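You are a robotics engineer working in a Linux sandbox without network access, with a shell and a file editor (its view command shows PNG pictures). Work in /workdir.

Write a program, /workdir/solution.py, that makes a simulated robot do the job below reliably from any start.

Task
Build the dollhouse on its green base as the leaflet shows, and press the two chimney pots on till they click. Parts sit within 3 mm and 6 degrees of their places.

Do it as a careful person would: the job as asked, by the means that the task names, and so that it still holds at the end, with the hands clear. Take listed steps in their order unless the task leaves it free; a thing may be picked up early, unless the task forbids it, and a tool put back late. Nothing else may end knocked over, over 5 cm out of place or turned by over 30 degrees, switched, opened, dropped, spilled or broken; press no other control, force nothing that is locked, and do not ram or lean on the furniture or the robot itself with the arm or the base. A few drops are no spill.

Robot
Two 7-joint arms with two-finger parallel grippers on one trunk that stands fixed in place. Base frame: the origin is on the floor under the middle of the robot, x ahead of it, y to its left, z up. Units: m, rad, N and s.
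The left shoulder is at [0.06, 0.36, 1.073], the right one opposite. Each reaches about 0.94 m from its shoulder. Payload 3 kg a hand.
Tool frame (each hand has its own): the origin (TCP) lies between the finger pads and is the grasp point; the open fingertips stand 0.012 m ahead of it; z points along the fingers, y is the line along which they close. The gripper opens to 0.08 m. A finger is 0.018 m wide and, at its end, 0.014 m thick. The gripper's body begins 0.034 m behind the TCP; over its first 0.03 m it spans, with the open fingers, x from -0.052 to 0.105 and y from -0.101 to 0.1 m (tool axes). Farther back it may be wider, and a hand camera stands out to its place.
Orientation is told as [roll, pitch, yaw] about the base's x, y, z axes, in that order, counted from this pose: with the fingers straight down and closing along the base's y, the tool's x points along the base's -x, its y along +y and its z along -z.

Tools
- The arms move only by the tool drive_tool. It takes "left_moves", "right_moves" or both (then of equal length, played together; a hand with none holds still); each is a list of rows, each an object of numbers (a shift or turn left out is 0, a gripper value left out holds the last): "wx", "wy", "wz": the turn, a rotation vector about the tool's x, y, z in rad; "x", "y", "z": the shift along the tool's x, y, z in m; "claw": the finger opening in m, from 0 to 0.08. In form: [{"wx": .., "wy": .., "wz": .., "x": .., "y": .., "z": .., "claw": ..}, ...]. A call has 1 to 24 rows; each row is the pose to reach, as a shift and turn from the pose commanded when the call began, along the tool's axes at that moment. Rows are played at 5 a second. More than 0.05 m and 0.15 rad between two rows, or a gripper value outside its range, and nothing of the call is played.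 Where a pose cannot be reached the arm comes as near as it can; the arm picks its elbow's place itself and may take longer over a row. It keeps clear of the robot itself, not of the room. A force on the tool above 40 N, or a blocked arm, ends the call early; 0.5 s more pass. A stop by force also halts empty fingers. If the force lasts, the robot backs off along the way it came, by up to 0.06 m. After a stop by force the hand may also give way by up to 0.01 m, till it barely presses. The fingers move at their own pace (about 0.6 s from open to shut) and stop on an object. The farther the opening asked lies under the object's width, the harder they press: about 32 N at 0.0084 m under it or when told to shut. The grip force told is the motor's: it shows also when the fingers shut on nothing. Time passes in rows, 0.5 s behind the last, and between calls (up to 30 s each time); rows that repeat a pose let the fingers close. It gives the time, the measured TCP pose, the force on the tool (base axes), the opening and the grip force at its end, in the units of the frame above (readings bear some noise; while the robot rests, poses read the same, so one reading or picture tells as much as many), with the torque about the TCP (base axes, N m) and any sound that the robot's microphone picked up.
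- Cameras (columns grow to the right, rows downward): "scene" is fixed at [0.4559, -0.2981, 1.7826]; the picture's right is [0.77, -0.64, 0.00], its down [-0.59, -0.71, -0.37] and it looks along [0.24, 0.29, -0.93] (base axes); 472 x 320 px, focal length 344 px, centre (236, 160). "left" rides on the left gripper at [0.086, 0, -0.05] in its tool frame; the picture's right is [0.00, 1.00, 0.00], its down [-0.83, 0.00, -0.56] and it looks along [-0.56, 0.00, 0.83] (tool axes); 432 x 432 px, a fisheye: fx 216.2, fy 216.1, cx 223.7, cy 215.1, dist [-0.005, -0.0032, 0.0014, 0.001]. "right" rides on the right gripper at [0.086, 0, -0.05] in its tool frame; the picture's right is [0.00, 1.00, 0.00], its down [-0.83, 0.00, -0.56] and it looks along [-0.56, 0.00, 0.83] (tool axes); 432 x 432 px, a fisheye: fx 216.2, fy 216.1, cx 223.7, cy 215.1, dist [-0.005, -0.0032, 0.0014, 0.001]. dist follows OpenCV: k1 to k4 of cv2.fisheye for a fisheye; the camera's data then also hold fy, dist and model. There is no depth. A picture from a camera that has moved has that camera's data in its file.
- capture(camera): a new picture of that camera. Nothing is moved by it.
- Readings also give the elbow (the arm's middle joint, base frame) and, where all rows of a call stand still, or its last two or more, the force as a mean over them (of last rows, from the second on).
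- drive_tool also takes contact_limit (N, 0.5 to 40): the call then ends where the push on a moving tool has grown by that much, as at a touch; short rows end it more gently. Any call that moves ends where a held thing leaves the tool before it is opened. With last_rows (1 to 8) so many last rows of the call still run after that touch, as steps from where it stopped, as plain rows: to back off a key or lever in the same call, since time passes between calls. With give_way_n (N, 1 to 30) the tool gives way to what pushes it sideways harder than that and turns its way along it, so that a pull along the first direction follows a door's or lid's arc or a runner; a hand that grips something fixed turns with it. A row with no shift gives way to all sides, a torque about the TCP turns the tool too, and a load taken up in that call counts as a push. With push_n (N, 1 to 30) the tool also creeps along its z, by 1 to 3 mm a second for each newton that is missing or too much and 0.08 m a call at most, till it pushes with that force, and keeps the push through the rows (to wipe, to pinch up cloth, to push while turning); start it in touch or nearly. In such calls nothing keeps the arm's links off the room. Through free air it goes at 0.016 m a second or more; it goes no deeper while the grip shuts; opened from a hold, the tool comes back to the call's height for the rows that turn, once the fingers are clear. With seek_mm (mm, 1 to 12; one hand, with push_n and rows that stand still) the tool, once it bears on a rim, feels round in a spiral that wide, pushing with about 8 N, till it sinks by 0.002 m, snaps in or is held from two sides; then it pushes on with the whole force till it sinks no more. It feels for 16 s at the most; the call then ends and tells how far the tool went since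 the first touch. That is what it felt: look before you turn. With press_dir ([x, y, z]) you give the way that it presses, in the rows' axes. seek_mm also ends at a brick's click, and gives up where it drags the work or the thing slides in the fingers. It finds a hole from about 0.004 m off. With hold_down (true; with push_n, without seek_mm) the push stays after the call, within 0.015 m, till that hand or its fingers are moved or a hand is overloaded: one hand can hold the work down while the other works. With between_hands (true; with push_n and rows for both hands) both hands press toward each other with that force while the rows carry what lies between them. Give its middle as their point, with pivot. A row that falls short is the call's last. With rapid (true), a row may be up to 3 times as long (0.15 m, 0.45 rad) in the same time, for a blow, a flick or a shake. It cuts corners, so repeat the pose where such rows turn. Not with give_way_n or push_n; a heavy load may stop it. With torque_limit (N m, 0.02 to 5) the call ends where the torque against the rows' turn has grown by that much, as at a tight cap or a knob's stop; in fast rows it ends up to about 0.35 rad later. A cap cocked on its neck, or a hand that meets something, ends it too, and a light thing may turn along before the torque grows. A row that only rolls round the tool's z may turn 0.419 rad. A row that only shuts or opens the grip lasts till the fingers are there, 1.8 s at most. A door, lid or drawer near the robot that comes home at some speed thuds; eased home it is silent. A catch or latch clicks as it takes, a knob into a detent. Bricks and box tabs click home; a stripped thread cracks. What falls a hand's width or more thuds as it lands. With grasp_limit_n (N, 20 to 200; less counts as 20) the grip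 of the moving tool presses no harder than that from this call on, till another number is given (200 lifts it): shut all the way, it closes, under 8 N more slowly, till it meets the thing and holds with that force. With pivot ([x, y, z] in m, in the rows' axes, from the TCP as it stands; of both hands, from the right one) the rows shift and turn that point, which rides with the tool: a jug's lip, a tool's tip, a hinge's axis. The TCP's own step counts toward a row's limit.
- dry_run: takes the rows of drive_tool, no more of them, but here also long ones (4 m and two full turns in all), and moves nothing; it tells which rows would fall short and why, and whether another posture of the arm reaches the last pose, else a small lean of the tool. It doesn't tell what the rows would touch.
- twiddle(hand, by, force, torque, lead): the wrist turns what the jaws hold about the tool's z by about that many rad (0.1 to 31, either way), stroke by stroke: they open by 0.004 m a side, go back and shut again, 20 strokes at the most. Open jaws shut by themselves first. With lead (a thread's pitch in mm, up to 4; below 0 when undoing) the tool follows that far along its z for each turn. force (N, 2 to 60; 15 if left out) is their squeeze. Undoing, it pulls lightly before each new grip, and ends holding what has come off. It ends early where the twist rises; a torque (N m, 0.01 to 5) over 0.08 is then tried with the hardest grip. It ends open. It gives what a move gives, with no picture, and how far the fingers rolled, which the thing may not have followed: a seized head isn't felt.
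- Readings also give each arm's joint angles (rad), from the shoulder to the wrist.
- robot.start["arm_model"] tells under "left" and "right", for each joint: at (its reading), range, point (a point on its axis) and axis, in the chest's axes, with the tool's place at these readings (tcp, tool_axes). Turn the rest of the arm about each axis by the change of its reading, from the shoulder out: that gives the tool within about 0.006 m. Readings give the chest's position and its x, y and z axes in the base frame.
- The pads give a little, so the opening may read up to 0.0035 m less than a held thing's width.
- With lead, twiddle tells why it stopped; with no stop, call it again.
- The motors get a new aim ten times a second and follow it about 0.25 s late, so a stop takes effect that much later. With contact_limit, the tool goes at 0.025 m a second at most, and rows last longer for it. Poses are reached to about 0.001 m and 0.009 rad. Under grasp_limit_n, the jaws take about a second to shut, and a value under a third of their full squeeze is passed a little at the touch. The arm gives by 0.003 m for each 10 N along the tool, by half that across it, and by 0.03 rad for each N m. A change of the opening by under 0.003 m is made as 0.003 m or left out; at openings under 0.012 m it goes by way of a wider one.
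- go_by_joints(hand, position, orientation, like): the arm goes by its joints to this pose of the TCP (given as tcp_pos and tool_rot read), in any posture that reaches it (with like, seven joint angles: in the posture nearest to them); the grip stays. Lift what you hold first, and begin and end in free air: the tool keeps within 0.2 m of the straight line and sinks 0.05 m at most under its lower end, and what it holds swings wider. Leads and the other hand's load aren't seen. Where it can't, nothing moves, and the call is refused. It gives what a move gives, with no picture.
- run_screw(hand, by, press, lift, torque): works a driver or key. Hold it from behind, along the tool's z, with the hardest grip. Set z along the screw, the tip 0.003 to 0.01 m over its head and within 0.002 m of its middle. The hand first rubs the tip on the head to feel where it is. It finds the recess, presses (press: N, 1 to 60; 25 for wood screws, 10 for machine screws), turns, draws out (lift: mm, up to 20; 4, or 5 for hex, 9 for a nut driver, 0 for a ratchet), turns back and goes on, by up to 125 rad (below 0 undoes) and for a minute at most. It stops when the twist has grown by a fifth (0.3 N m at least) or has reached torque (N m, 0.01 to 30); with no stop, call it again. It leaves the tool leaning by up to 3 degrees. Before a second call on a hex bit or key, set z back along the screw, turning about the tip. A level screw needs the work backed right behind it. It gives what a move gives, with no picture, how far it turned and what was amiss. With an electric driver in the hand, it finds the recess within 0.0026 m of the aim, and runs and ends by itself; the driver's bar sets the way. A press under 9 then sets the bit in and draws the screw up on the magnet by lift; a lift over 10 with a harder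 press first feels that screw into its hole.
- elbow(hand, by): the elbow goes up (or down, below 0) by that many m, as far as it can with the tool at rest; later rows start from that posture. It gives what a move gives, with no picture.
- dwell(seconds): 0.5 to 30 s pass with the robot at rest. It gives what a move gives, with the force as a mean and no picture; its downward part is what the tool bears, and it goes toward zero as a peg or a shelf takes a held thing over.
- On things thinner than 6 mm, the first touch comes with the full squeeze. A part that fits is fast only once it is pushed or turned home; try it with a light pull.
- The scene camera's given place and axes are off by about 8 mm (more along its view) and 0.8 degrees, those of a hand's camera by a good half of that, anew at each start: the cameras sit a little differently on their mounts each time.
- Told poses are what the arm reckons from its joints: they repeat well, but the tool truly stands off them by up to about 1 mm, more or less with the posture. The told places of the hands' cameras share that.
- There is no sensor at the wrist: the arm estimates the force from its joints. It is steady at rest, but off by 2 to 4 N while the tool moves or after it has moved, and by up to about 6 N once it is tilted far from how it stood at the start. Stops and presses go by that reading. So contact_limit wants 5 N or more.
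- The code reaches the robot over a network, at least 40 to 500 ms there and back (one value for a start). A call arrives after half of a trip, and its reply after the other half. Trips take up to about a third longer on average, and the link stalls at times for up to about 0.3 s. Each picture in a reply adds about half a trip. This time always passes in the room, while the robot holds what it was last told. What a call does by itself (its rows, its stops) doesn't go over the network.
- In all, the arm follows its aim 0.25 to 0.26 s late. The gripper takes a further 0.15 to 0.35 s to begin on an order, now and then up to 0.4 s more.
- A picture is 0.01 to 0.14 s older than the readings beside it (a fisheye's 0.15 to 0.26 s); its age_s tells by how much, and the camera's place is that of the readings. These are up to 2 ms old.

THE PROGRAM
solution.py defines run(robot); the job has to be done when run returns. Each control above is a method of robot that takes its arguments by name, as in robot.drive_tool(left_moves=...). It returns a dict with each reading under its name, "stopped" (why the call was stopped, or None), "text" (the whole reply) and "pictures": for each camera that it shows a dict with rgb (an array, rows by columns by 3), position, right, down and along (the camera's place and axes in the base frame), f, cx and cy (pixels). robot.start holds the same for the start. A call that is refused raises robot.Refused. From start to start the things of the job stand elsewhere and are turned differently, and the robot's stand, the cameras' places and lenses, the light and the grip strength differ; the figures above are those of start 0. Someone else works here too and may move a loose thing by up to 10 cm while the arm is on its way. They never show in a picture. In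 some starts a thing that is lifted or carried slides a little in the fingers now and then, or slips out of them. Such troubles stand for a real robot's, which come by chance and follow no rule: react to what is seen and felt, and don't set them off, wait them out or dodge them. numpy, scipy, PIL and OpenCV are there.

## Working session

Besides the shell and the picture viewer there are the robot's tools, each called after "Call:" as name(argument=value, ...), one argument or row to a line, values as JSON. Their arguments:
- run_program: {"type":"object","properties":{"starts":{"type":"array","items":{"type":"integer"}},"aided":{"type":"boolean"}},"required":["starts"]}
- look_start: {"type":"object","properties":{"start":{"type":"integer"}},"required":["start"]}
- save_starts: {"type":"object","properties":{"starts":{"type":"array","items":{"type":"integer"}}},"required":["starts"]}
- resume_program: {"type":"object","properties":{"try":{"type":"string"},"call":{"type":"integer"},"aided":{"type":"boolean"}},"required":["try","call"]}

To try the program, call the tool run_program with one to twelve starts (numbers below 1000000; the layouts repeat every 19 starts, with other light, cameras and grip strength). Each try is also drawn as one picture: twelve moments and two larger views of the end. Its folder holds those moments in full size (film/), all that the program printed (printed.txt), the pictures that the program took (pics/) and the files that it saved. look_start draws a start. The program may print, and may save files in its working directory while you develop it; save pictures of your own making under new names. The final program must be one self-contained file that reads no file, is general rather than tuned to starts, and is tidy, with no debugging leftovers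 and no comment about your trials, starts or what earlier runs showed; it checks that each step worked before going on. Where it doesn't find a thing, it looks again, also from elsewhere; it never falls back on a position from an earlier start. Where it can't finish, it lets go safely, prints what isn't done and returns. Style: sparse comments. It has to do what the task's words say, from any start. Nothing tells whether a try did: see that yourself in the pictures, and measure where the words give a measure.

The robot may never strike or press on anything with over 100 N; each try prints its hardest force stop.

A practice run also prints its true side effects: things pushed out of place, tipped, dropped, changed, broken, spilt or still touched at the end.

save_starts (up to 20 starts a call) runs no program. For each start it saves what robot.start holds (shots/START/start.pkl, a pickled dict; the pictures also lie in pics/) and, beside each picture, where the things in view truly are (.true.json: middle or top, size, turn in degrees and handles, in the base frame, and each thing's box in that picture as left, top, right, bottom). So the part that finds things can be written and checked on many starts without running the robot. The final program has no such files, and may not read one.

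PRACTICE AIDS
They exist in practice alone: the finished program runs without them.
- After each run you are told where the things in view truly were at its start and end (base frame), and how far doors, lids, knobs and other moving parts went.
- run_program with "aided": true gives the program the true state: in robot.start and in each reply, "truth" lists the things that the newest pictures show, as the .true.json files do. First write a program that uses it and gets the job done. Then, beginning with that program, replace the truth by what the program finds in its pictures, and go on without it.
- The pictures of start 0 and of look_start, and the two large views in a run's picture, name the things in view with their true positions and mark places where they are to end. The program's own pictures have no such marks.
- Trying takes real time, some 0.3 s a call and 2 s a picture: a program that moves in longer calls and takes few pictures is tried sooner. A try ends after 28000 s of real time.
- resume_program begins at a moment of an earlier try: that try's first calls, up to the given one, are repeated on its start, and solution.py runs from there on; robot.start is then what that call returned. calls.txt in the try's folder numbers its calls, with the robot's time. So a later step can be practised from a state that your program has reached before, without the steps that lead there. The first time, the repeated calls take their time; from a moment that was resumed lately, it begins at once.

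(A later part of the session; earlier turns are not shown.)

```bash
cd /workdir; ls -la . src dev runs; wc -l src/*.py dev/*.py; cat src/a_geometry.py
```

```text
.:
total 52
drwxr-xr-x  9 agent agent 4096 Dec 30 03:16 .
drwxr-xr-x 22 root  root  4096 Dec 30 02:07 ..
drwxr-xr-x  2 agent agent 4096 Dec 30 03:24 dev
-rw-r--r--  1 agent agent  560 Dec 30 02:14 mont.py
drwxr-xr-x  2 agent agent 4096 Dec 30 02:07 pics
drwxr-xr-x 18 agent agent 4096 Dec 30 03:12 runs
drwxr-xr-x 21 agent agent 4096 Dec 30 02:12 shots
-rw-r--r--  1 agent agent 4488 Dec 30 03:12 solution.py
drwxr-xr-x  2 agent agent 4096 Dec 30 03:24 src
drwxr-xr-x  3 agent agent 4096 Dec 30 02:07 start0
-rw-r--r--  1 agent agent  269 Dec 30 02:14 up.py
drwxr-xr-x  2 agent agent 4096 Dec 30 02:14 v

dev:
total 19916
drwxr-xr-x 2 agent agent     4096 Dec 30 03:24 .
drwxr-xr-x 9 agent agent     4096 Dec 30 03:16 ..
-rw-r--r-- 1 agent agent     1076 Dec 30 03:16 ba.py
-rw-r--r-- 1 agent agent     1211 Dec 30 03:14 col.py
-rw-r--r-- 1 agent agent     1339 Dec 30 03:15 col2.py
-rw-r--r-- 1 agent agent     2629 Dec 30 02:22 core0.py
-rw-r--r-- 1 agent agent     1600 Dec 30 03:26 f1.txt
-rw-r--r-- 1 agent agent     1873 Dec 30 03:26 f2.txt
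-rw-r--r-- 1 agent agent     2323 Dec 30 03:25 feas.py
-rw-r--r-- 1 agent agent     2002 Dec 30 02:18 kin.py
-rw-r--r-- 1 agent agent 20286298 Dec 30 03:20 lab.pk
-rw-r--r-- 1 agent agent     2674 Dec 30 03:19 lab.py
-rw-r--r-- 1 agent agent      908 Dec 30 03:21 lab2.py
-rw-r--r-- 1 agent agent      837 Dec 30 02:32 lay.py
-rw-r--r-- 1 agent agent     5059 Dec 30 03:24 lib.py
-rw-r--r-- 1 agent agent      489 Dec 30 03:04 m1.py
-rw-r--r-- 1 agent agent      463 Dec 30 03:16 m2.py
-rw-r--r-- 1 agent agent      633 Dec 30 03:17 m3.py
-rw-r--r-- 1 agent agent     1499 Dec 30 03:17 m4.py
-rw-r--r-- 1 agent agent     1320 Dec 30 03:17 m5.py
-rw-r--r-- 1 agent agent      752 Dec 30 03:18 m6.py
-rw-r--r-- 1 agent agent      447 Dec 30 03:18 m7.py
-rw-r--r-- 1 agent agent     1387 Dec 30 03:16 meas.py
-rw-r--r-- 1 agent agent      960 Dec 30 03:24 sv.py
-rw-r--r-- 1 agent agent     2652 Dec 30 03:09 t_arm.py
-rw-r--r-- 1 agent agent     1976 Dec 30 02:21 vis.py

runs:
total 72
drwxr-xr-x 18 agent agent 4096 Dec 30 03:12 .
drwxr-xr-x  9 agent agent 4096 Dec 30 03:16 ..
drwxr-xr-x  3 agent agent 4096 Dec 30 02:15 002_start6
drwxr-xr-x  4 agent agent 4096 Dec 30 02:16 003_start0
drwxr-xr-x  4 agent agent 4096 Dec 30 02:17 004_start0
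drwxr-xr-x  4 agent agent 4096 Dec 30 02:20 005_start0
drwxr-xr-x  4 agent agent 4096 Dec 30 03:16 006_start0
drwxr-xr-x  4 agent agent 4096 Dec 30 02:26 007_start0
drwxr-xr-x  4 agent agent 4096 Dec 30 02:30 008_start0
drwxr-xr-x  4 agent agent 4096 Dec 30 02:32 009_start0
drwxr-xr-x  4 agent agent 4096 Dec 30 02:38 010_start0
drwxr-xr-x  4 agent agent 4096 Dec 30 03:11 011_start0
drwxr-xr-x  4 agent agent 4096 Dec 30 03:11 011_start27
drwxr-xr-x  4 agent agent 4096 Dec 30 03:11 011_start4
drwxr-xr-x  4 agent agent 4096 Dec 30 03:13 012_start21
drwxr-xr-x  4 agent agent 4096 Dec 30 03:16 012_start41
drwxr-xr-x  4 agent agent 4096 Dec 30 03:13 012_start62
drwxr-xr-x  4 agent agent 4096 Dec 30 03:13 012_start83

src:
total 56
drwxr-xr-x 2 agent agent  4096 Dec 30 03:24 .
drwxr-xr-x 9 agent agent  4096 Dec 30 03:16 ..
-rw-r--r-- 1 agent agent  5294 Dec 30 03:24 a_geometry.py
-rw-r--r-- 1 agent agent  3874 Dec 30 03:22 b_parts.py
-rw-r--r-- 1 agent agent 14321 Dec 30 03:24 c_vision.py
-rw-r--r-- 1 agent agent  5163 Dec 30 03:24 d_scene.py
-rw-r--r-- 1 agent agent  8664 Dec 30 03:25 e_plan.py
  158 src/a_geometry.py
   72 src/b_parts.py
  266 src/c_vision.py
  105 src/d_scene.py
  183 src/e_plan.py
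   16 dev/ba.py
   24 dev/col.py
   18 dev/col2.py
   56 dev/core0.py
   31 dev/feas.py
   43 dev/kin.py
   41 dev/lab.py
   14 dev/lab2.py
   20 dev/lay.py
   82 dev/lib.py
   12 dev/m1.py
    6 dev/m2.py
    7 dev/m3.py
   20 dev/m4.py
   18 dev/m5.py
   13 dev/m6.py
    7 dev/m7.py
   23 dev/meas.py
   16 dev/sv.py
   54 dev/t_arm.py
   34 dev/vis.py
 1339 total
"""Builds the dollhouse from the leaflet with two arms and their hand cameras."""
import itertools

import cv2
import numpy as np
from scipy.spatial import ConvexHull
from scipy.spatial.transform import Rotation

MM = 0.001
UP = np.array([0.0, 0.0, 1.0])
TABLE = 0.72
inv = np.linalg.inv
norm = np.linalg.norm


# ---------------------------------------------------------------- geometry

def rot(vector):
    return cv2.Rodrigues(np.array(vector, float))[0]


def rotvec(R):
    return Rotation.from_matrix(R).as_rotvec()


def frame(p=(0, 0, 0), R=np.eye(3)):
    T = np.eye(4)
    T[:3, :3], T[:3, 3] = R, p
    return T


def flat(x, y, z, yaw=0.0):
    return frame((x, y, z), rot(yaw * UP))


def twisted(T, twist):
    return T @ frame(twist[:3], rot(twist[3:]))


def twist_between(A, B):
    D = inv(A) @ B
    return np.r_[D[:3, 3], rotvec(D[:3, :3])]


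def shifted(T, by):
    return frame(by) @ T


def apply(T, points):
    return np.asarray(points) @ T[:3, :3].T + T[:3, 3]


def yaw_of(T):
    return np.arctan2(T[1, 0], T[0, 0])


def wrap(angle):
    return (angle + np.pi) % (2 * np.pi) - np.pi


def unit(v):
    return v / np.maximum(norm(v, axis=-1, keepdims=True), 1e-12)


class Solid:
    """A convex piece of one colour, from corners in mm."""

    def __init__(self, colour, corners):
        self.colour, self.corners = colour, np.array(corners, float) * MM
        faces = ConvexHull(self.corners).equations
        self.planes = faces[np.unique(faces.round(6) + 0.0, axis=0, return_index=True)[1]]

    def edges(self, spacing=2.5 * MM):
        on = abs(self.corners @ self.planes[:, :3].T + self.planes[:, 3]) < 1e-7
        for i, j in itertools.combinations(range(len(self.planes)), 2):
            ends = self.corners[on[:, i] & on[:, j]]
            if len(ends) == 2:
                n = max(1, int(norm(ends[1] - ends[0]) / spacing))
                for k in (np.arange(n) + 0.5) / n:
                    yield np.r_[ends[0] + k * (ends[1] - ends[0]), unit(ends[1] - ends[0]),
                                self.planes[i, :3], self.planes[j, :3]]


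def box(colour, xs, ys, zs):
    return Solid(colour, list(itertools.product(xs, ys, zs)))


def lathe(colour, x, y, profile, sides=12):
    turns = 2 * np.pi * np.arange(sides) / sides
    return Solid(colour, [(x + r * np.cos(t), y + r * np.sin(t), z) for r, z in profile for t in turns])


class Shape:
    """Solids and round holes (x, y, z of the rim, radius; mm), with points along their edges."""

    def __init__(self, solids, holes=()):
        self.solids = solids
        self.colours = np.array([COLOUR[s.colour] for s in solids])
        self.planes = np.vstack([s.planes for s in solids])
        self.first = np.cumsum([0] + [len(s.planes) for s in solids[:-1]])
        self.corners = np.vstack([s.corners for s in solids])
        self.low, self.high = self.corners.min(0), self.corners.max(0)
        self.middle = (self.low + self.high) / 2
        self.radius = norm(self.corners - self.middle, axis=1).max()
        rows = [np.r_[e, k, 0] for k, s in enumerate(solids) for e in s.edges()]
        for (x, y, z, r), t in itertools.product(np.array(holes) * MM, np.arange(8) * np.pi / 4):
            out = np.array([np.cos(t), np.sin(t), 0])
            point = np.array([x, y, z]) + r * out
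            owner = self.depths(point[None] - 1e-4 * UP)[0].argmin()
            rows.append(np.r_[point, np.cross(UP, out), UP, -out, owner, 1])
        rows = np.array(rows)
        self.points, self.tangents, self.face_a, self.face_b = np.split(rows[:, :12], 4, axis=1)
        self.owner, self.is_hole = rows[:, 12].astype(int), rows[:, 13] > 0

    def depths(self, points):
        return np.maximum.reduceat(points @ self.planes[:, :3].T + self.planes[:, 3], self.first, axis=1)

    def distance(self, points):
        return self.depths(points).min(1)

    def cast(self, origin, rays):
        """Range, solid and face normal of the first hit of each ray."""
        slope = rays @ self.planes[:, :3].T
        slope[slope == 0] = 1e-12
        t = -(self.planes[:, :3] @ origin + self.planes[:, 3]) / slope
        entries = np.where(slope < 0, t, -np.inf)
        enter = np.maximum.reduceat(entries, self.first, axis=1)
        leave = np.minimum.reduceat(np.where(slope > 0, t, np.inf), self.first, axis=1)
        enter = np.where((enter < leave) & (enter > 0), enter, np.inf)
        reach = enter.min(1)
        return reach, enter.argmin(1), self.planes[(entries == reach[:, None]).argmax(1), :3]


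class Body:
    """A shape at a pose, which is relative to the carrier if it has one."""

    def __init__(self, name, shape, local=np.eye(4), carrier=None):
        self.name, self.shape, self.local, self.carrier = name, shape, local, carrier

    @property
    def T(self):
        return self.carrier.T @ self.local if self.carrier else self.local

    @T.setter
    def T(self, T):
        self.local = inv(self.carrier.T) @ T if self.carrier else T

    def hand_to(self, carrier):
        T, self.carrier = self.T, carrier
        self.T = T

    def rides_on(self, other):
        return self is other or (isinstance(self.carrier, Body) and self.carrier.rides_on(other))

    def distance(self, points):
        return self.shape.distance(apply(inv(self.T), points))
```

```bash
cd /workdir; cat src/b_parts.py src/c_vision.py
```

```text
# ---------------------------------------------------------------- the parts, in mm
# x runs along the house's width, y toward its back; z = 0 is the face that a part rests on.

# log(R/G), log(B/G) and log(G) in shade and in light, and the spread of the two ratios
PALETTE = {
    'other': ((0.25, -0.31, 3.7), (0.22, -0.23, 4.7), (0.04, 0.045)),
    'brown': ((0.41, -0.44, 3.0), (0.32, -0.36, 4.25), (0.05, 0.06)),
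    'green': ((-0.15, -0.52, 3.8), (-0.19, -0.51, 4.95), (0.06, 0.08)),
    'wood': ((0.27, -0.52, 4.35), (0.19, -0.37, 5.2), (0.04, 0.06)),
    'yellow': ((0.15, -0.48, 3.9), (0.12, -0.43, 5.2), (0.04, 0.09)),
    'blue': ((-0.06, -0.06, 3.7), (-0.21, 0.13, 5.0), (0.07, 0.09)),
    'pink': ((0.49, -0.08, 3.5), (0.41, -0.02, 4.8), (0.05, 0.06)),
    'white': ((0.10, -0.16, 4.55), (0.07, -0.11, 5.35), (0.04, 0.055)),
    'red': ((0.94, -0.39, 3.1), (0.85, -0.20, 4.2), (0.10, 0.10)),
    'slate': ((-0.03, -0.01, 3.4), (-0.08, 0.12, 4.8), (0.05, 0.07)),
    'brick': ((0.54, -0.36, 3.7), (0.50, -0.34, 4.6), (0.06, 0.08)),
    'clay': ((0.60, -0.66, 3.7), (0.47, -0.45, 4.7), (0.06, 0.11)),
}
NAMES = list(PALETTE)
COLOUR = {name: k for k, name in enumerate(NAMES)}
BASE_GREEN = np.array([-0.18, -0.51, 4.75])
SIDES = (-1, 1)


def peg(x, y, z, length):
    return lathe('wood', x, y, [(2.7, z), (2.7, z + length - np.sign(length) * 2.5), (1.4, z + length)], 10)


def prism(colour, half_length, outline):
    return Solid(colour, [(s * half_length, y, z) for s in SIDES for y, z in outline])


def long_wall(left_sill, right_sill):
    spans = [(-95, -66.5, 70), (-66.5, -29.5, left_sill), (-29.5, 29.5, 70), (29.5, 66.5, right_sill), (66.5, 95, 70)]
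    return Shape([box('pink', (a, b), (-4, 4), (0, top)) for a, b, top in spans]
                 + [peg(-75, 0, 0, -8), peg(75, 0, 0, -8), peg(0, 0, 70, 7)])


def short_wall(colour, spans):
    return Shape([box(colour, (-4, 4), (a, b), (low, 70)) for a, b, low in spans]
                 + [peg(0, -30, 0, -8), peg(0, 30, 0, -8), peg(0, 0, 70, 7)])


def insert(height):
    return Shape([box('white', (-22, 22), (5 * s, 7.5 * s), (-4, height)) for s in SIDES]
                 + [box('white', (-17.6, 17.6), (-5, 5), (0, height))])


WALL_HOLES = [(x, y) for x in (-91, 0, 91) for y in (-34, 26)] + [(-75, 46), (75, 46)]
TOP_HOLES = [(-91, -4), (0, -4), (91, -4), (0, 46)]
BASE = Shape([box('green', (-110, 110), (-65, 65), (0, 18))],
             [(x, y, 18, 3.1) for x, y in WALL_HOLES + [(27, -22), (27, 14)]])
FLOOR = Shape([box('wood', (-100, 12.3), (-54, 54), (0, 9)), box('wood', (42, 100), (-54, 54), (0, 9)),
               box('wood', (12.3, 42), (-54, -17.7), (0, 9)), box('wood', (12.3, 42), (31.8, 54), (0, 9))],
              [(x, y, 9, 3.1) for x, y in WALL_HOLES + TOP_HOLES])
DOOR_WALL, WINDOW_WALL = long_wall(10, 30), long_wall(30, 30)
SIDE_WALL = short_wall('yellow', [(-45, 45, 0)])
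INNER_WALL = short_wall('blue', [(-45, -13, 0), (-13, 13, 50), (13, 45, 0)])
WINDOW, DOOR = insert(40), insert(60)
STAIRS = Shape([box('red', (-13, 13), (9 * k - 31.5, 9 * k - 22.5), (0, 9.86 * (k + 1))) for k in range(7)]
               + [peg(0, -18, 0, -8), peg(0, 18, 0, -8)])
ROOF = Shape([prism('slate', 106, [(0, 47.5), (58.5 * s, 3.3), (56.5 * s, 0.7), (0, 43.4)]) for s in SIDES]
             + [prism('pink', 100, [(-54, 0), (54, 0), (0, 41)]), box('slate', (-30, 30), (-4, 4), (40, 62))]
             + [box('brick', (57 * s, 79 * s), (-11, 11), (35, 57.3)) for s in SIDES]
             + [peg(68 * s, 0, 57.3, 10) for s in SIDES])
POT = Shape([lathe('clay', 0, 0, [(8, 0), (8, 22)], 20), lathe('clay', 0, 0, [(8.3, 22), (8.3, 24.5)], 20)],
            [(0, 0, 24.5, 5.1)])
LONG_RACK = Shape([box('brown', (-140, 140), (-85, 69), (-14, 0))])
SHORT_RACK = Shape([box('brown', (-109, 109), (-52, 52), (-14, 0))])
STAIR_HOLDER = Shape([box('brown', (-23, 23), (-43, 43), (-14, 0))])


# ---------------------------------------------------------------- seeing

MOUNT = frame((0.086, 0, -0.05), np.array([[0, -0.8274, -0.5617], [1, 0, 0], [0, -0.5617, 0.8274]]))


class View:
    """A hand camera's picture. The arm holds the camera's calibration."""

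    def __init__(self, picture, arm, hand=None):
        axes = np.column_stack([picture['right'], picture['down'], picture['along']])
        self.told = frame(picture['position'], Rotation.from_matrix(axes).as_matrix())
        self.arm, self.hand, self.error = arm, hand, np.zeros(6)
        self.focal = np.array([picture['f'], picture['fy']])
        self.centre = np.array([picture['cx'], picture['cy']])
        self.lens = np.r_[np.array(picture['dist'])[::-1], 1]
        self.rgb, self.maps = picture['rgb'][:, :, :3].astype(np.float32), {}
        red, green, blue = np.moveaxis(np.log(cv2.GaussianBlur(self.rgb, (0, 0), 0.7) + 5), 2, 0)
        self.tones = np.dstack([red - green, blue - green, green])

    @property
    def T(self):
        return twisted(self.told, self.arm.mount_error + self.error)

    def project(self, points):
        p = apply(inv(self.T), points)
        r = np.hypot(p[..., 0], p[..., 1]) + 1e-12
        angle = np.arctan2(r, p[..., 2])
        bent = angle * np.polyval(self.lens, np.minimum(angle, 1.3) ** 2)
        return self.centre + self.focal * p[..., :2] * (bent / r)[..., None]

    def rays(self, pixels):
        q = (pixels - self.centre) / self.focal
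        angle = bent = norm(q, axis=-1) + 1e-12
        for _ in range(3):
            angle = bent / np.polyval(self.lens, angle ** 2)
        return np.concatenate([q * (np.sin(angle) / bent)[..., None], np.cos(angle)[..., None]], -1) @ self.T[:3, :3].T

    def shows(self, pixels, margin=0):
        """Inside the lens circle and above the gripper's body."""
        u, v = np.moveaxis(pixels - self.centre, -1, 0)
        height, width = self.rgb.shape[:2]
        return ((np.hypot(u, v) < 218 - margin) & (v < 138 - u * u / 900 - margin) & (pixels[..., 1] > margin)
                & (pixels[..., 0] > margin) & (pixels[..., 0] < width - 1 - margin))

    def behind_fingers(self, pixels):
        u, v = np.moveaxis(pixels - self.centre, -1, 0)
        return (v > 45) & (abs(u) > 60)

    def likeness(self, colour):
        shade, light, spread = (np.float32(v) for v in PALETTE[colour])
        tones = self.tones - np.float32(self.arm.tint)
        lit = np.clip((tones[..., 2:] - shade[2]) / (light[2] - shade[2]), 0, 1)
        off = (((tones - shade - lit * (light - shade)) / np.float32([*spread, 0.15])) ** 2).sum(2)
        return 1 / (1 + off / 8) ** 4

    def map(self, colour):
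        """How surely each pixel has this colour rather than that of the table or a rack."""
        if 'ground' not in self.maps:
            self.maps['ground'] = np.maximum(self.likeness('other'), self.likeness('brown'))
        if colour not in self.maps:
            like = self.likeness(colour)
            self.maps[colour] = like / (like + 0.05 + self.maps['ground'] * (COLOUR[colour] > 1))
        return self.maps[colour]

    def has(self, colours, at):
        values = np.zeros(at.shape[:-1], np.float32)
        for k in set(colours):
            values[colours == k] = sample(self.map(NAMES[k]), at[colours == k])
        return values

    def cast(self, rays, bodies):
        """Range, body, solid, colour and normal of what each ray meets first."""
        n, eye = len(rays), self.T[:3, 3]
        reach, which, solid = np.full(n, np.inf), np.full(n, -1), np.full(n, -1)
        colour, normal = np.zeros(n, int), np.zeros((n, 3))
        for k, body in enumerate(list(bodies) + [self.hand] * bool(self.hand)):
            T, shape = body.T, body.shape
            to = apply(T, shape.middle) - eye
            near = np.flatnonzero(norm(to - np.maximum(rays @ to, 0)[:, None] * rays, axis=1) < shape.radius)
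            t, s, face = shape.cast(apply(inv(T), eye), rays[near] @ T[:3, :3])
            first = t < reach[near]
            hit = near[first]
            reach[hit], which[hit], solid[hit] = t[first], k, s[first]
            colour[hit], normal[hit] = shape.colours[s[first]], face[first] @ T[:3, :3].T
        return reach, which, solid, colour, normal


def sample(image, at):
    grid = at.reshape(-1, 2).astype(np.float32)
    count = len(grid)
    grid = np.resize(grid, (count // 1000 + 1, 1000, 2))
    values = cv2.remap(image, grid, None, cv2.INTER_LINEAR, borderMode=cv2.BORDER_REPLICATE)
    return values.reshape(-1, *image.shape[2:])[:count].reshape(at.shape[:-1] + image.shape[2:])


class Edges:
    """The edge points of one body that a view should show, and the colours on both sides."""

    def __init__(self, view, body, world):
        self.view, self.body = view, body
        T, shape, eye = body.T, body.shape, view.T[:3, 3]
        points = apply(T, shape.points)
        tangents, face_a, face_b = (v @ T[:3, :3].T for v in (shape.tangents, shape.face_a, shape.face_b))
        sight = unit(points - eye)
        front_a, front_b = (face_a * sight).sum(1) < 0, (face_b * sight).sum(1) < 0
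        crease = front_a & front_b & ((face_a * face_b).sum(1) < 0.6)
        pixels = view.project(points)
        along = (view.project(points + 1e-4 * tangents) - pixels) / 1e-4
        across = unit(along[:, ::-1] * [1, -1])
        outward = view.project(points + 1e-4 * np.where(shape.is_hole[:, None], face_b, face_a + face_b)) - pixels
        across *= np.sign((across * outward).sum(1) + 1e-12)[:, None]
        usable = np.where(shape.is_hole, (face_a * sight).sum(1) < -0.3, crease | (front_a != front_b))
        k = np.flatnonzero(usable & view.shows(pixels, 5) & (norm(along, axis=1) > 250))
        probes = np.vstack([pixels[k] - 2 * across[k], pixels[k] + 2 * across[k], pixels[k]])
        (_, _, reach), *sides = (np.split(v, 3) for v in view.cast(view.rays(probes), world))
        which, solid, colour, normal = sides
        own = [(which[i] == world.index(body)) & (solid[i] == shape.owner[k]) for i in (0, 1)]
        seam = (colour[0] == colour[1]) & ((normal[0] * normal[1]).sum(1) > 0.8)
        clear = reach > norm(points[k] - eye, axis=1) - 0.7 * MM
        by_hand = (which[0] == len(world)) | (which[1] == len(world))
        good = np.where(shape.is_hole[k], own[0], own[0] & ~seam & (own[1] == crease[k])) & clear & ~by_hand
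        k = k[good]
        self.index, self.local, self.across = k, shape.points[k], across[k]
        self.inside, self.outside, self.is_hole = colour[0][good], colour[1][good], shape.is_hole[k]
        self.weight = np.minimum(norm(along[k], axis=1) * 2.5 * MM / 4, 1.5)

    def scan(self, reach):
        """Finds the likeliest places of each edge point across its edge."""
        view, across = self.view, self.across
        self.origin = view.project(apply(self.body.T, self.local))
        steps = np.arange(-reach - 2.5, reach + 2.6, 0.5)
        line = self.origin[:, None] + steps[:, None] * across[:, None]
        side = (across[:, ::-1] * [1, -1])[:, None] * np.where(self.is_hole, 0.4, 1.2)[:, None, None]
        profile = sum(sample(view.rgb, line + k * side) for k in (-1, 0, 1)) / 3
        change = profile[:, 6:-4] + profile[:, 7:-3] - profile[:, 4:-6] - profile[:, 3:-7]
        slope = norm(change, axis=2)
        strength = slope / (norm(profile[:, 5:-5], axis=2) + 40)
        strength = strength ** 2 / (strength ** 2 + 0.12 ** 2)
        darker = profile[:, 9:-1].sum(2) < 0.9 * profile[:, 1:-9].sum(2)
        strength *= np.where(self.is_hole[:, None], darker, self.plausible(line[:, 1:-9], line[:, 9:-1]))
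        strength *= view.shows(line[:, 5:-5], 2)
        left, mid, right = slope[:, :-2], slope[:, 1:-1], slope[:, 2:]
        peaks = np.where((mid > left) & (mid >= right), strength[:, 1:-1], 0)
        places = steps[6:-6] + 0.25 * np.clip((right - left) / np.maximum(2 * mid - left - right, 1e-6), -1, 1)
        best = np.argsort(-peaks, axis=1)[:, :4]
        self.places, self.odds = np.take_along_axis(places, best, 1), np.take_along_axis(peaks, best, 1)

    def plausible(self, inner, outer):
        has = self.view.has
        beyond = np.where(self.outside[:, None] > 1, has(self.outside, outer), 1 - has(self.inside, outer))
        return (0.12 + 0.88 * has(self.inside, inner)) * (0.3 + 0.7 * beyond)

    def match(self, blur):
        """Each point's way to its edge in px, and the belief in it."""
        self.points = apply(self.body.T, self.local)
        pixels = self.view.project(self.points)
        gaps = self.places - ((pixels - self.origin) * self.across).sum(1)[:, None]
        odds = self.odds * np.exp(-0.5 * (gaps / blur) ** 2)
        total = odds.sum(1) + 1e-9
        return pixels, (odds * gaps).sum(1) / total, total / (total + 0.12)


class Free:
    """A pose to be fitted, with the spread (m, rad; its own axes) that it may have about its guess."""

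    def __init__(self, body, spread, guess=None):
        self.body, self.spread = body, np.array(spread, float)
        self.guess = body.T if guess is None else guess


def fit(views, free, world, blurs=(4, 2, 1), seen=None, calibrate=False):
    """Moves the free bodies till their edges lie on those in the views; gives the edges."""
    seen = seen or [b for b in world if any(b.rides_on(f.body) for f in free)]
    arms = list({id(v.arm): v.arm for v in views}.values()) * calibrate
    loose = views * (len(views) > 1)
    spreads = ([f.spread for f in free] + [[0.006] * 3 + [0.02] * 3] * len(arms)
               + [[0.0004] * 3 + [0.0012] * 3] * len(loose))
    stiffness = 1 / np.concatenate(spreads) ** 2
    for blur in blurs:
        edges = [e for e in (Edges(v, b, world) for v in views for b in seen) if len(e.local)]
        for e in edges:
            e.scan(3 * blur)
        for sharp in (1, 0.85, 0.7, 0.6, 0.6):
            H = np.diag(stiffness)
            g = -stiffness * np.concatenate([twist_between(f.guess, f.body.T) for f in free]
                                            + [a.mount_error for a in arms] + [v.error for v in loose])
            for e in edges:
                pixels, gap, belief = e.match(blur * sharp)
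                pull = np.column_stack([((e.view.project(e.points + 1e-5 * axis) - pixels) * e.across).sum(1)
                                        for axis in np.eye(3)]) / 1e-5

                def lever(T):
                    return np.hstack([pull @ T[:3, :3], np.cross(e.points - T[:3, 3], pull) @ T[:3, :3]])

                J = np.zeros((len(gap), len(spreads), 6))
                movers = [k for k, f in enumerate(free) if e.body.rides_on(f.body)]
                for k in movers:
                    J[:, k] = lever(free[k].body.T)
                if arms:
                    J[:, len(free) + arms.index(e.view.arm)] = -lever(e.view.T)
                if loose:
                    J[:, len(free) + len(arms) + loose.index(e.view)] = -lever(e.view.T)
                J = J.reshape(len(gap), -1)
                weight = belief * e.weight / max(blur, 1) ** 2
                H += J.T @ (J * weight[:, None])
                g += J.T @ (weight * gap)
            steps = iter(np.linalg.solve(H, g).reshape(-1, 6))
            for f in free:
                f.body.T = twisted(f.body.T, next(steps))
            for a in arms:
                a.mount_error = a.mount_error + next(steps)
            for v in loose:
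                v.error = v.error + next(steps)
    for f, spread in zip(free, np.sqrt(np.diag(inv(H))).reshape(-1, 6)):
        f.doubt = spread
    return edges


def support(edges, body=None):
    """The share of edge points that lie on a fitting edge in the pictures, and their number."""
    edges = [e for e in edges if body is None or e.body is body]
    count = sum(e.weight.sum() for e in edges)
    return sum(e.match(0.8)[2] @ e.weight for e in edges) / max(count, 1), count


def top_view(views, colour, z, xs, ys):
    """A colour's mean map on a level plane; what stands at that height is sharp in it."""
    points = np.stack(np.broadcast_arrays(xs[None], ys[:, None], z), -1)
    total, weights = 0, 1e-3
    for view in views:
        pixels = view.project(points)
        steep = np.maximum(-unit(points - view.T[:3, 3])[..., 2], 0)
        weight = view.shows(pixels) * ~view.behind_fingers(pixels) * steep ** 4
        total, weights = total + weight * sample(view.map(colour), pixels), weights + weight
    return (total / (weights + 0.05)).astype(np.float32)


def candidates(body, layers, views, world, area, count):
    """Poses on the table where the outlines of the body and its riders best match the colours."""
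    cell = 2 * MM
    xs, ys = (np.arange(low, high, cell) for low, high in area)
    solids = [(s.colour, apply(inv(body.T) @ b.T, s.corners)) for b in world if b.rides_on(body) for s in b.shape.solids]
    half = int(max(norm(corners[:, :2], axis=1).max() for _, corners in solids) / cell) + 7
    yaws = np.radians(np.arange(0, 360, 4 if body.shape is not POT else 360))
    scores = np.zeros((len(yaws), len(ys), len(xs)), np.float32)
    for colour, z in layers:
        outlines = [corners[corners[:, 2] > z * MM] for c, corners in solids if c == colour]
        outlines = [corners for corners in outlines if len(corners)]
        seen = top_view(views, colour, body.T[2, 3] + z * MM, xs, ys)
        for score, yaw in zip(scores, yaws if outlines else ()):
            inside = np.zeros((2 * half + 1,) * 2, np.uint8)
            for corners in outlines:
                cells = (corners @ rot(yaw * UP).T)[:, :2] / cell + half
                cv2.fillConvexPoly(inside, cv2.convexHull(np.int32(cells * 16)), 1, shift=4)
            ring = cv2.dilate(inside, cv2.getStructuringElement(cv2.MORPH_ELLIPSE, (11, 11))) - inside
            rim = inside * cv2.dilate(ring, np.ones((9, 9)))
            kernel = (inside / inside.sum() + rim / rim.sum()) / 2 - ring / ring.sum()
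            score += cv2.filter2D(seen, -1, kernel, borderType=cv2.BORDER_CONSTANT)
    poses = []
    for _ in range(count):
        k, j, i = np.unravel_index(scores.argmax(), scores.shape)
        poses.append((flat(xs[i], ys[j], body.T[2, 3], yaws[k]), scores[k, j, i] / len(layers)))
        scores[abs(wrap(yaws - yaws[k])) < 1.2, max(j - 9, 0):j + 10, max(i - 9, 0):i + 10] = -1
    return poses
```

```bash
cd /workdir; cat src/d_scene.py src/e_plan.py
```

```text
# ---------------------------------------------------------------- finding the things

WORK_AREA = ((0.54, 0.99), (-0.60, 0.50))
ON_TABLE = (0.02, 0.02, 0.0004, 0.002, 0.002, 0.15)


class Trouble(Exception):
    pass


class Scene:
    """All known things. Parts ride on their racks, in a hand or on the house's base."""

    def __init__(self):
        def thing(name, shape, height, *layers):
            body = Body(name, shape, flat(0, 0, TABLE + height * MM))
            body.layers = layers
            return body

        def rider(name, shape, rack, x=0, y=0, z=0):
            return Body(name, shape, frame(np.array([x, y, z]) * MM), rack)

        self.base = thing('base', BASE, 0, ('green', 17))
        self.floors = [thing('floor', FLOOR, 18, ('wood', 8)) for _ in range(2)]
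        self.roof = thing('roof', ROOF, 18, ('slate', 3), ('brick', 55))
        self.pots = [thing('chimney pot', POT, 0, ('clay', 17)) for _ in range(2)]
        holder = thing('stair holder', STAIR_HOLDER, 14, ('red', 8), ('red', 52))
        long_rack = thing('long rack', LONG_RACK, 14, ('pink', 66), ('white', 32))
        short_rack = thing('short rack', SHORT_RACK, 14, ('yellow', 67), ('blue', 67))
        self.stairs = rider('staircase', STAIRS, holder)
        self.door_wall = rider('door wall', DOOR_WALL, long_rack)
        self.window_wall = rider('window wall', WINDOW_WALL, long_rack, y=50)
        self.door = rider('door', DOOR, long_rack, -102, -63.3, -6)
        self.windows = [rider('window', WINDOW, long_rack, x, -63.3, -6) for x in (102, 34, -34)]
        self.side_walls = [rider('side wall', SIDE_WALL, short_rack, x) for x in (95, 19, -19, -95)]
        self.inner_walls = [rider('inner wall', INNER_WALL, short_rack, x) for x in (57, -57)]
        self.loose = [self.base, *self.floors, self.roof, long_rack, short_rack, holder, *self.pots]
        self.riders = [self.stairs, self.door_wall, self.window_wall, self.door, *self.windows,
                       *self.side_walls, *self.inner_walls]
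        self.world = []

    def group(self, body):
        return [b for b in self.loose + self.riders if b.rides_on(body)]

    def marks(self, body):
        return [b for b in self.group(body) if b.shape.solids[0].colour != 'brown']

    def find(self, body, views, area=WORK_AREA, blurs=(5, 2.5, 1.3), least=0.5):
        """Searches the views for a thing that stands on the table."""
        group, before = self.group(body), body.T
        others = [b for b in self.world if b not in group]
        found = []
        for pose, score in candidates(body, body.layers, views, group, area, 12 if body.shape is POT else 5):
            middle = pose[None, :3, 3]
            taken = any(b.distance(middle * [1, 1, 0] + (b.T[2, 3] + b.shape.low[2] + 2 * MM) * UP)[0] < 4 * MM
                        for b in others if b in self.loose and not b.carrier)
            if taken or score < 0.1 or (found and score < 0.6 * found[0][2]):
                continue
            body.T = flat(*pose[:3, 3], self.upright_yaw(body, yaw_of(pose)))
            near = sorted(views, key=lambda v: norm(v.project(middle)[0] - v.centre) / 400 + norm(v.T[:3, 3] - middle))[:4]
            errors = [v.error for v in near]
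            share, count = support(fit(near, [Free(body, ON_TABLE)], others + group, blurs, self.marks(body)))
            for v, error in zip(near, errors):
                v.error = error
            found.append((share * (count > 12), body.T, score))
        print(body.name, [(round(float(a), 2), round(float(c), 2)) for a, b, c in found])  # DEV
        share, body.T, _ = max(found, key=lambda f: f[0], default=(0, before, 0))
        if share < least:
            body.T = before
            return False
        self.world = others + group
        return True

    @staticmethod
    def upright_yaw(body, yaw):
        """Of a symmetric thing's two headings, the one with its back away from the robot."""
        return yaw - np.pi * (np.sin(yaw) > 0) if body.shape in (ROOF, SHORT_RACK) else yaw

    def read_survey(self, views):
        """Calibrates the cameras on the big flat things and finds the rest; gives what is missing."""
        self.world = []
        for body in self.loose[:3]:
            self.find(body, views, blurs=(8, 4, 2), least=0.2)
        if self.world:
            self.calibrate(views, (8, 5, 3))
        self.world = []
        missing = [body.name for body in self.loose if not self.find(body, views)]
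        if not missing:
            self.calibrate(views, (2, 1))
        return missing

    def calibrate(self, views, blurs):
        things = [b for b in self.loose if b in self.world]
        return fit(views, [Free(b, ON_TABLE) for b in things], self.world, blurs,
                   [b for thing in things for b in self.marks(thing)], calibrate=True)


def balance(arm, views):
    """Sets a camera's tint from the green of the base."""
    tones = np.vstack([v.tones[40:270, 60:380].reshape(-1, 3) for v in views])
    green = tones[(tones[:, 0] < -0.03) & (tones[:, 1] < -0.35) & (tones[:, 2] > 4.2)]
    if len(green) > 1500:
        arm.tint = np.median(green, axis=0) - BASE_GREEN


# ---------------------------------------------------------------- planning

DOWN = np.diag([-1.0, 1.0, -1.0])
WRIST_REACH = 0.712


def hand_axes(heading, lean=(0, 0)):
    """The camera stands out toward the heading; the fingers lean toward lean, by its length."""
    return rot([lean[1], -lean[0], 0]) @ rot((heading + np.pi) * UP) @ DOWN


def lattice(*spans, step=6):
    axes = [np.linspace(low, high, int(np.ceil(abs(high - low) / step)) + 1) for low, high in spans]
    return np.array(list(itertools.product(*axes))) * MM


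PALM = np.vstack([lattice((-21, 21), (-102, 102), (-34, -34))]
                 + [lattice((-x, x), (-102, 102), (z, z), step=7) for x, z in ((25, -48), (28, -68), (32, -95))]
                 + [lattice((-52, -30), (-22, 22), (-85, -48), step=8), lattice((68, 105), (-17, 17), (-72, -36), step=8),
                    lattice((30, 68), (-10, 10), (-62, -62), step=8), lattice((-45, 45), (-45, 45), (-170, -110), step=15)])
WRIST = unit(lattice((-1, 1), (-1, 1), (-1, 0), step=0.3)) * 0.065


def finger_points(opening):
    one = np.vstack([lattice((-9, 9), (0, y), (z, z), step=5) for y, z in
                     ((14, 12), (14, 6), (14, 0), (14, -6), (17, -12), (21, -19), (24, -26))]) + [0, opening / 2, 0]
    return np.vstack([one, one * [1, -1, 1]])


def finger_shape(opening):
    """The fingers with a margin, to mask them in pictures."""
    outline = ((-0.3, 13.5), (16, 13.5), (27, -25), (27, -36), (-0.3, -36))
    return Shape([Solid('other', [(x, s * (opening / MM / 2 + y), z) for x in (-11, 11) for y, z in outline])
                  for s in SIDES])


def wrist_of(shoulder, T):
    flange = T[:3, 3] - 0.207 * T[:3, 2]
    out = flange - shoulder
    return flange - 0.088 * unit(out - T[:3, 2] * (out @ T[:3, 2]))


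def stretch(arm, T):
    return norm(wrist_of(arm.shoulder, T) - arm.shoulder)


def gap(points, bodies):
    """The least distance of the points from the bodies, counted up to 3 cm."""
    least = 0.03
    for body in bodies:
        local, shape = apply(inv(body.T), points), body.shape
        local = local[((local > shape.low - least) & (local < shape.high + least)).all(1)]
        if len(local):
            least = min(least, shape.distance(local).min())
    return least


def hand_gap(arm, T, opening, part, world):
    others = [b for b in world if b is not part]
    bulk = np.vstack([apply(T, PALM), wrist_of(arm.shoulder, T) + WRIST])
    fingers = apply(T, finger_points(opening))
    return min(gap(bulk, others) - 2 * MM, gap(fingers, others), fingers[:, 2].min() - TABLE, bulk[:, 2].min() - TABLE)


class Grasp:
    """A hand pose on a part, the part's width there and the opening to come and go with."""

    def __init__(self, point, heading, lean, width, play, cost=0.0, turn=0.0, early=0):
        heading, lean = np.radians(heading), np.radians(lean)
        self.pose = frame(np.array(point) * MM, hand_axes(heading, lean))
        self.approach = flat(*self.pose[:3, 3], np.radians(turn)) @ frame(R=self.pose[:3, :3])
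        self.width, self.opening = width * MM, min((width + play) * MM, 0.08)
        self.early = early * MM
        self.cost = cost + norm(lean) ** 2 * 4 + abs(turn) / 4


def grasps_for(shape):
    leans = range(0, 55, 5)
    if shape is STAIRS:
        return [Grasp((0, y, z), 90, (0, a), 26, 22 + abs(turn), k / 4, turn) for a in leans for turn in (0, -12, 12, -22, 22)
                for k, (y, z) in enumerate(((19, 50), (13, 42), (5, 33), (-4, 24)))]
    if shape in (DOOR_WALL, WINDOW_WALL):
        return [Grasp((0, 2, 60), 90, (0, a), 59, 14, abs(a - 20) / 30) for a in leans]
    if shape in (DOOR, WINDOW):
        return [Grasp((0, 0, shape.high[2] / MM - 1), 90, (0, a), 44, 14, abs(a - 20) / 30, early=17)
                for a in range(0, 45, 3)]
    if shape in (SIDE_WALL, INNER_WALL):
        return [Grasp((0, y, 61), 90, (0, a), 8, 14, abs(y + 8) / 20 + abs(a - 15) / 30)
                for a in leans for y in (-8, -16, -24, -32)]
    if shape is FLOOR:
        return [Grasp((27, -35.85, 11), 0, (-a, 0), 36.3, 13) for a in (0, 5, 10, 15)]
    if shape is ROOF:
        return ([Grasp((0, 0, 61.5), 90, (0, a), 60, 12, abs(a - 20) / 30) for a in leans[:8]]
                + [Grasp((0, 0, 58), 180, (-a, 0), 8, 14, 3) for a in leans[:5]])
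    return [Grasp((0, 0, 19), 0, (a, 0), 16, 20, abs(a - 20) / 30) for a in leans]


def strain(arm, T):
    """A cost that grows as the arm straightens or its last joint nears a limit."""
    reach, heading = stretch(arm, T), arm.split(T)[3]
    out = T[:3, 3] - arm.shoulder
    twist = abs(heading - np.arctan2(out[1], out[0]) - arm.easy_heading)
    if reach > WRIST_REACH or twist > 2.4:
        return np.inf
    return (max(reach - 0.685, 0) / 0.012) ** 2 + 4 * max(twist - 1.9, 0)


def plan_grasp(arm, part, seat, world):
    """The best grasp that is in reach and in the clear both at the part and at its seat."""
    options = []
    for grasp in grasps_for(part.shape):
        for spin in np.radians(np.arange(0, 360, 15 if part.shape is POT else 360)):
            T = part.T @ flat(0, 0, 0, spin)
            goal = facing(arm, seat) if part.shape is POT else seat
            pick, place = T @ grasp.approach, shifted(goal, grasp.early * UP) @ grasp.pose
            options.append((grasp.cost + strain(arm, pick) + strain(arm, place), grasp, pick, place))
    best = (np.inf, None, None, 0)
    for cost, grasp, pick, place in sorted(options, key=lambda o: o[0]):
        if cost >= best[0]:
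            break
        room = min(hand_gap(arm, T, grasp.opening, part, world) for T in (pick, place))
        room = min(room, gap(apply(pick, PALM), [part]))
        cost += (max(0.006 - room, 0) / 0.002) ** 2 if room > 0.5 * MM else np.inf
        best = min(best, (cost, grasp, pick, room), key=lambda b: b[0])
    return best


def facing(arm, seat):
    """A round part's seat, turned so that a grasp's lean points away from the shoulder."""
    out = seat[:3, 3] - arm.shoulder
    return flat(*seat[:3, 3], np.arctan2(out[1], out[0]))


def outline_gap(body, T, other):
    """The gap between the footprints of a body at pose T and another body."""
    corners = [apply(pose, [(x, y, 0) for x in (s.low[0], s.high[0]) for y in (s.low[1], s.high[1])])[:, :2]
               for pose, s in ((T, body.shape), (other.T, other.shape))]
    a, b = (c @ np.hstack([T[:2, :2], other.T[:2, :2]]) for c in corners)
    return max((a.min(0) - b.max(0)).max(), (b.min(0) - a.max(0)).max())


def between(A, B, share):
    turn = wrap(yaw_of(B) - yaw_of(A))
    return flat(*(A[:3, 3] + share * (B[:3, 3] - A[:3, 3])), yaw_of(A) + share * turn)


def site_strain(left, right, T):
    """How far the arms have to stretch for the farthest steps with the base at T."""
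    reaches = [stretch(left, T @ frame((0.048, 0.046, 0.1), hand_axes(np.pi / 2, (0, 0.35)))),
               stretch(left, T @ frame((0.091, -0.012, 0.08), hand_axes(np.pi / 2, (0, 0.35)))),
               stretch(right, T @ frame((0.027, -0.036, 0.1), hand_axes(0))) - 0.01,
               stretch(right, facing(right, T @ frame((-0.068, 0, 0.25))) @ frame(R=hand_axes(0, (0.45, 0))))]
    return np.log(np.exp(np.array(reaches) / 0.005).sum()) * 0.005


def plan_site(left, right, base, world):
    """Poses that slide the base to where both arms reach all of the house.

    A floor in front of it may be nudged along with its stand, by less than 4 cm."""
    others = [b for b in world if not b.carrier and b is not base]
    ahead = [b for b in others if b.shape is FLOOR and apply(inv(base.T), b.T[:3, 3])[1] < -0.09
             and abs(apply(inv(base.T), b.T[:3, 3])[0]) < 0.16 and b.T[0, 3] > 0.6]

    def nudge(T):
        return max([0.004 - outline_gap(base, T, b) for b in ahead] + [0])

    def cost(T):
        room = min(outline_gap(base, T, b) for b in others if b not in ahead)
        return (max(site_strain(left, right, T), 0.678) + 0.05 * norm(T[:2, 3] - base.T[:2, 3])
                + 0.02 * abs(wrap(yaw_of(T) - yaw_of(base.T))) + 3 * max(0.01 - room, 0)
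                + 0.2 * nudge(T) + 3 * max(nudge(T) - 0.046, 0) + max(-1.85 - yaw_of(T), 0))

    path, least = [base.T], cost(base.T)
    steps = [s for s in itertools.product((-3 * MM, 0, 3 * MM), (-3 * MM, 0, 3 * MM), (-0.02, 0, 0.02)) if any(s)]
    while True:
        T = path[-1]
        options = [flat(T[0, 3] + dx, T[1, 3] + dy, T[2, 3], yaw_of(T) + turn) for dx, dy, turn in steps]
        costs = [cost(option) for option in options]
        if min(costs) > least - 1e-5:
            return path + [T @ frame((0, min(nudge(T), 0.012), 0))]
        path, least = path + [options[np.argmin(costs)]], min(costs)
```

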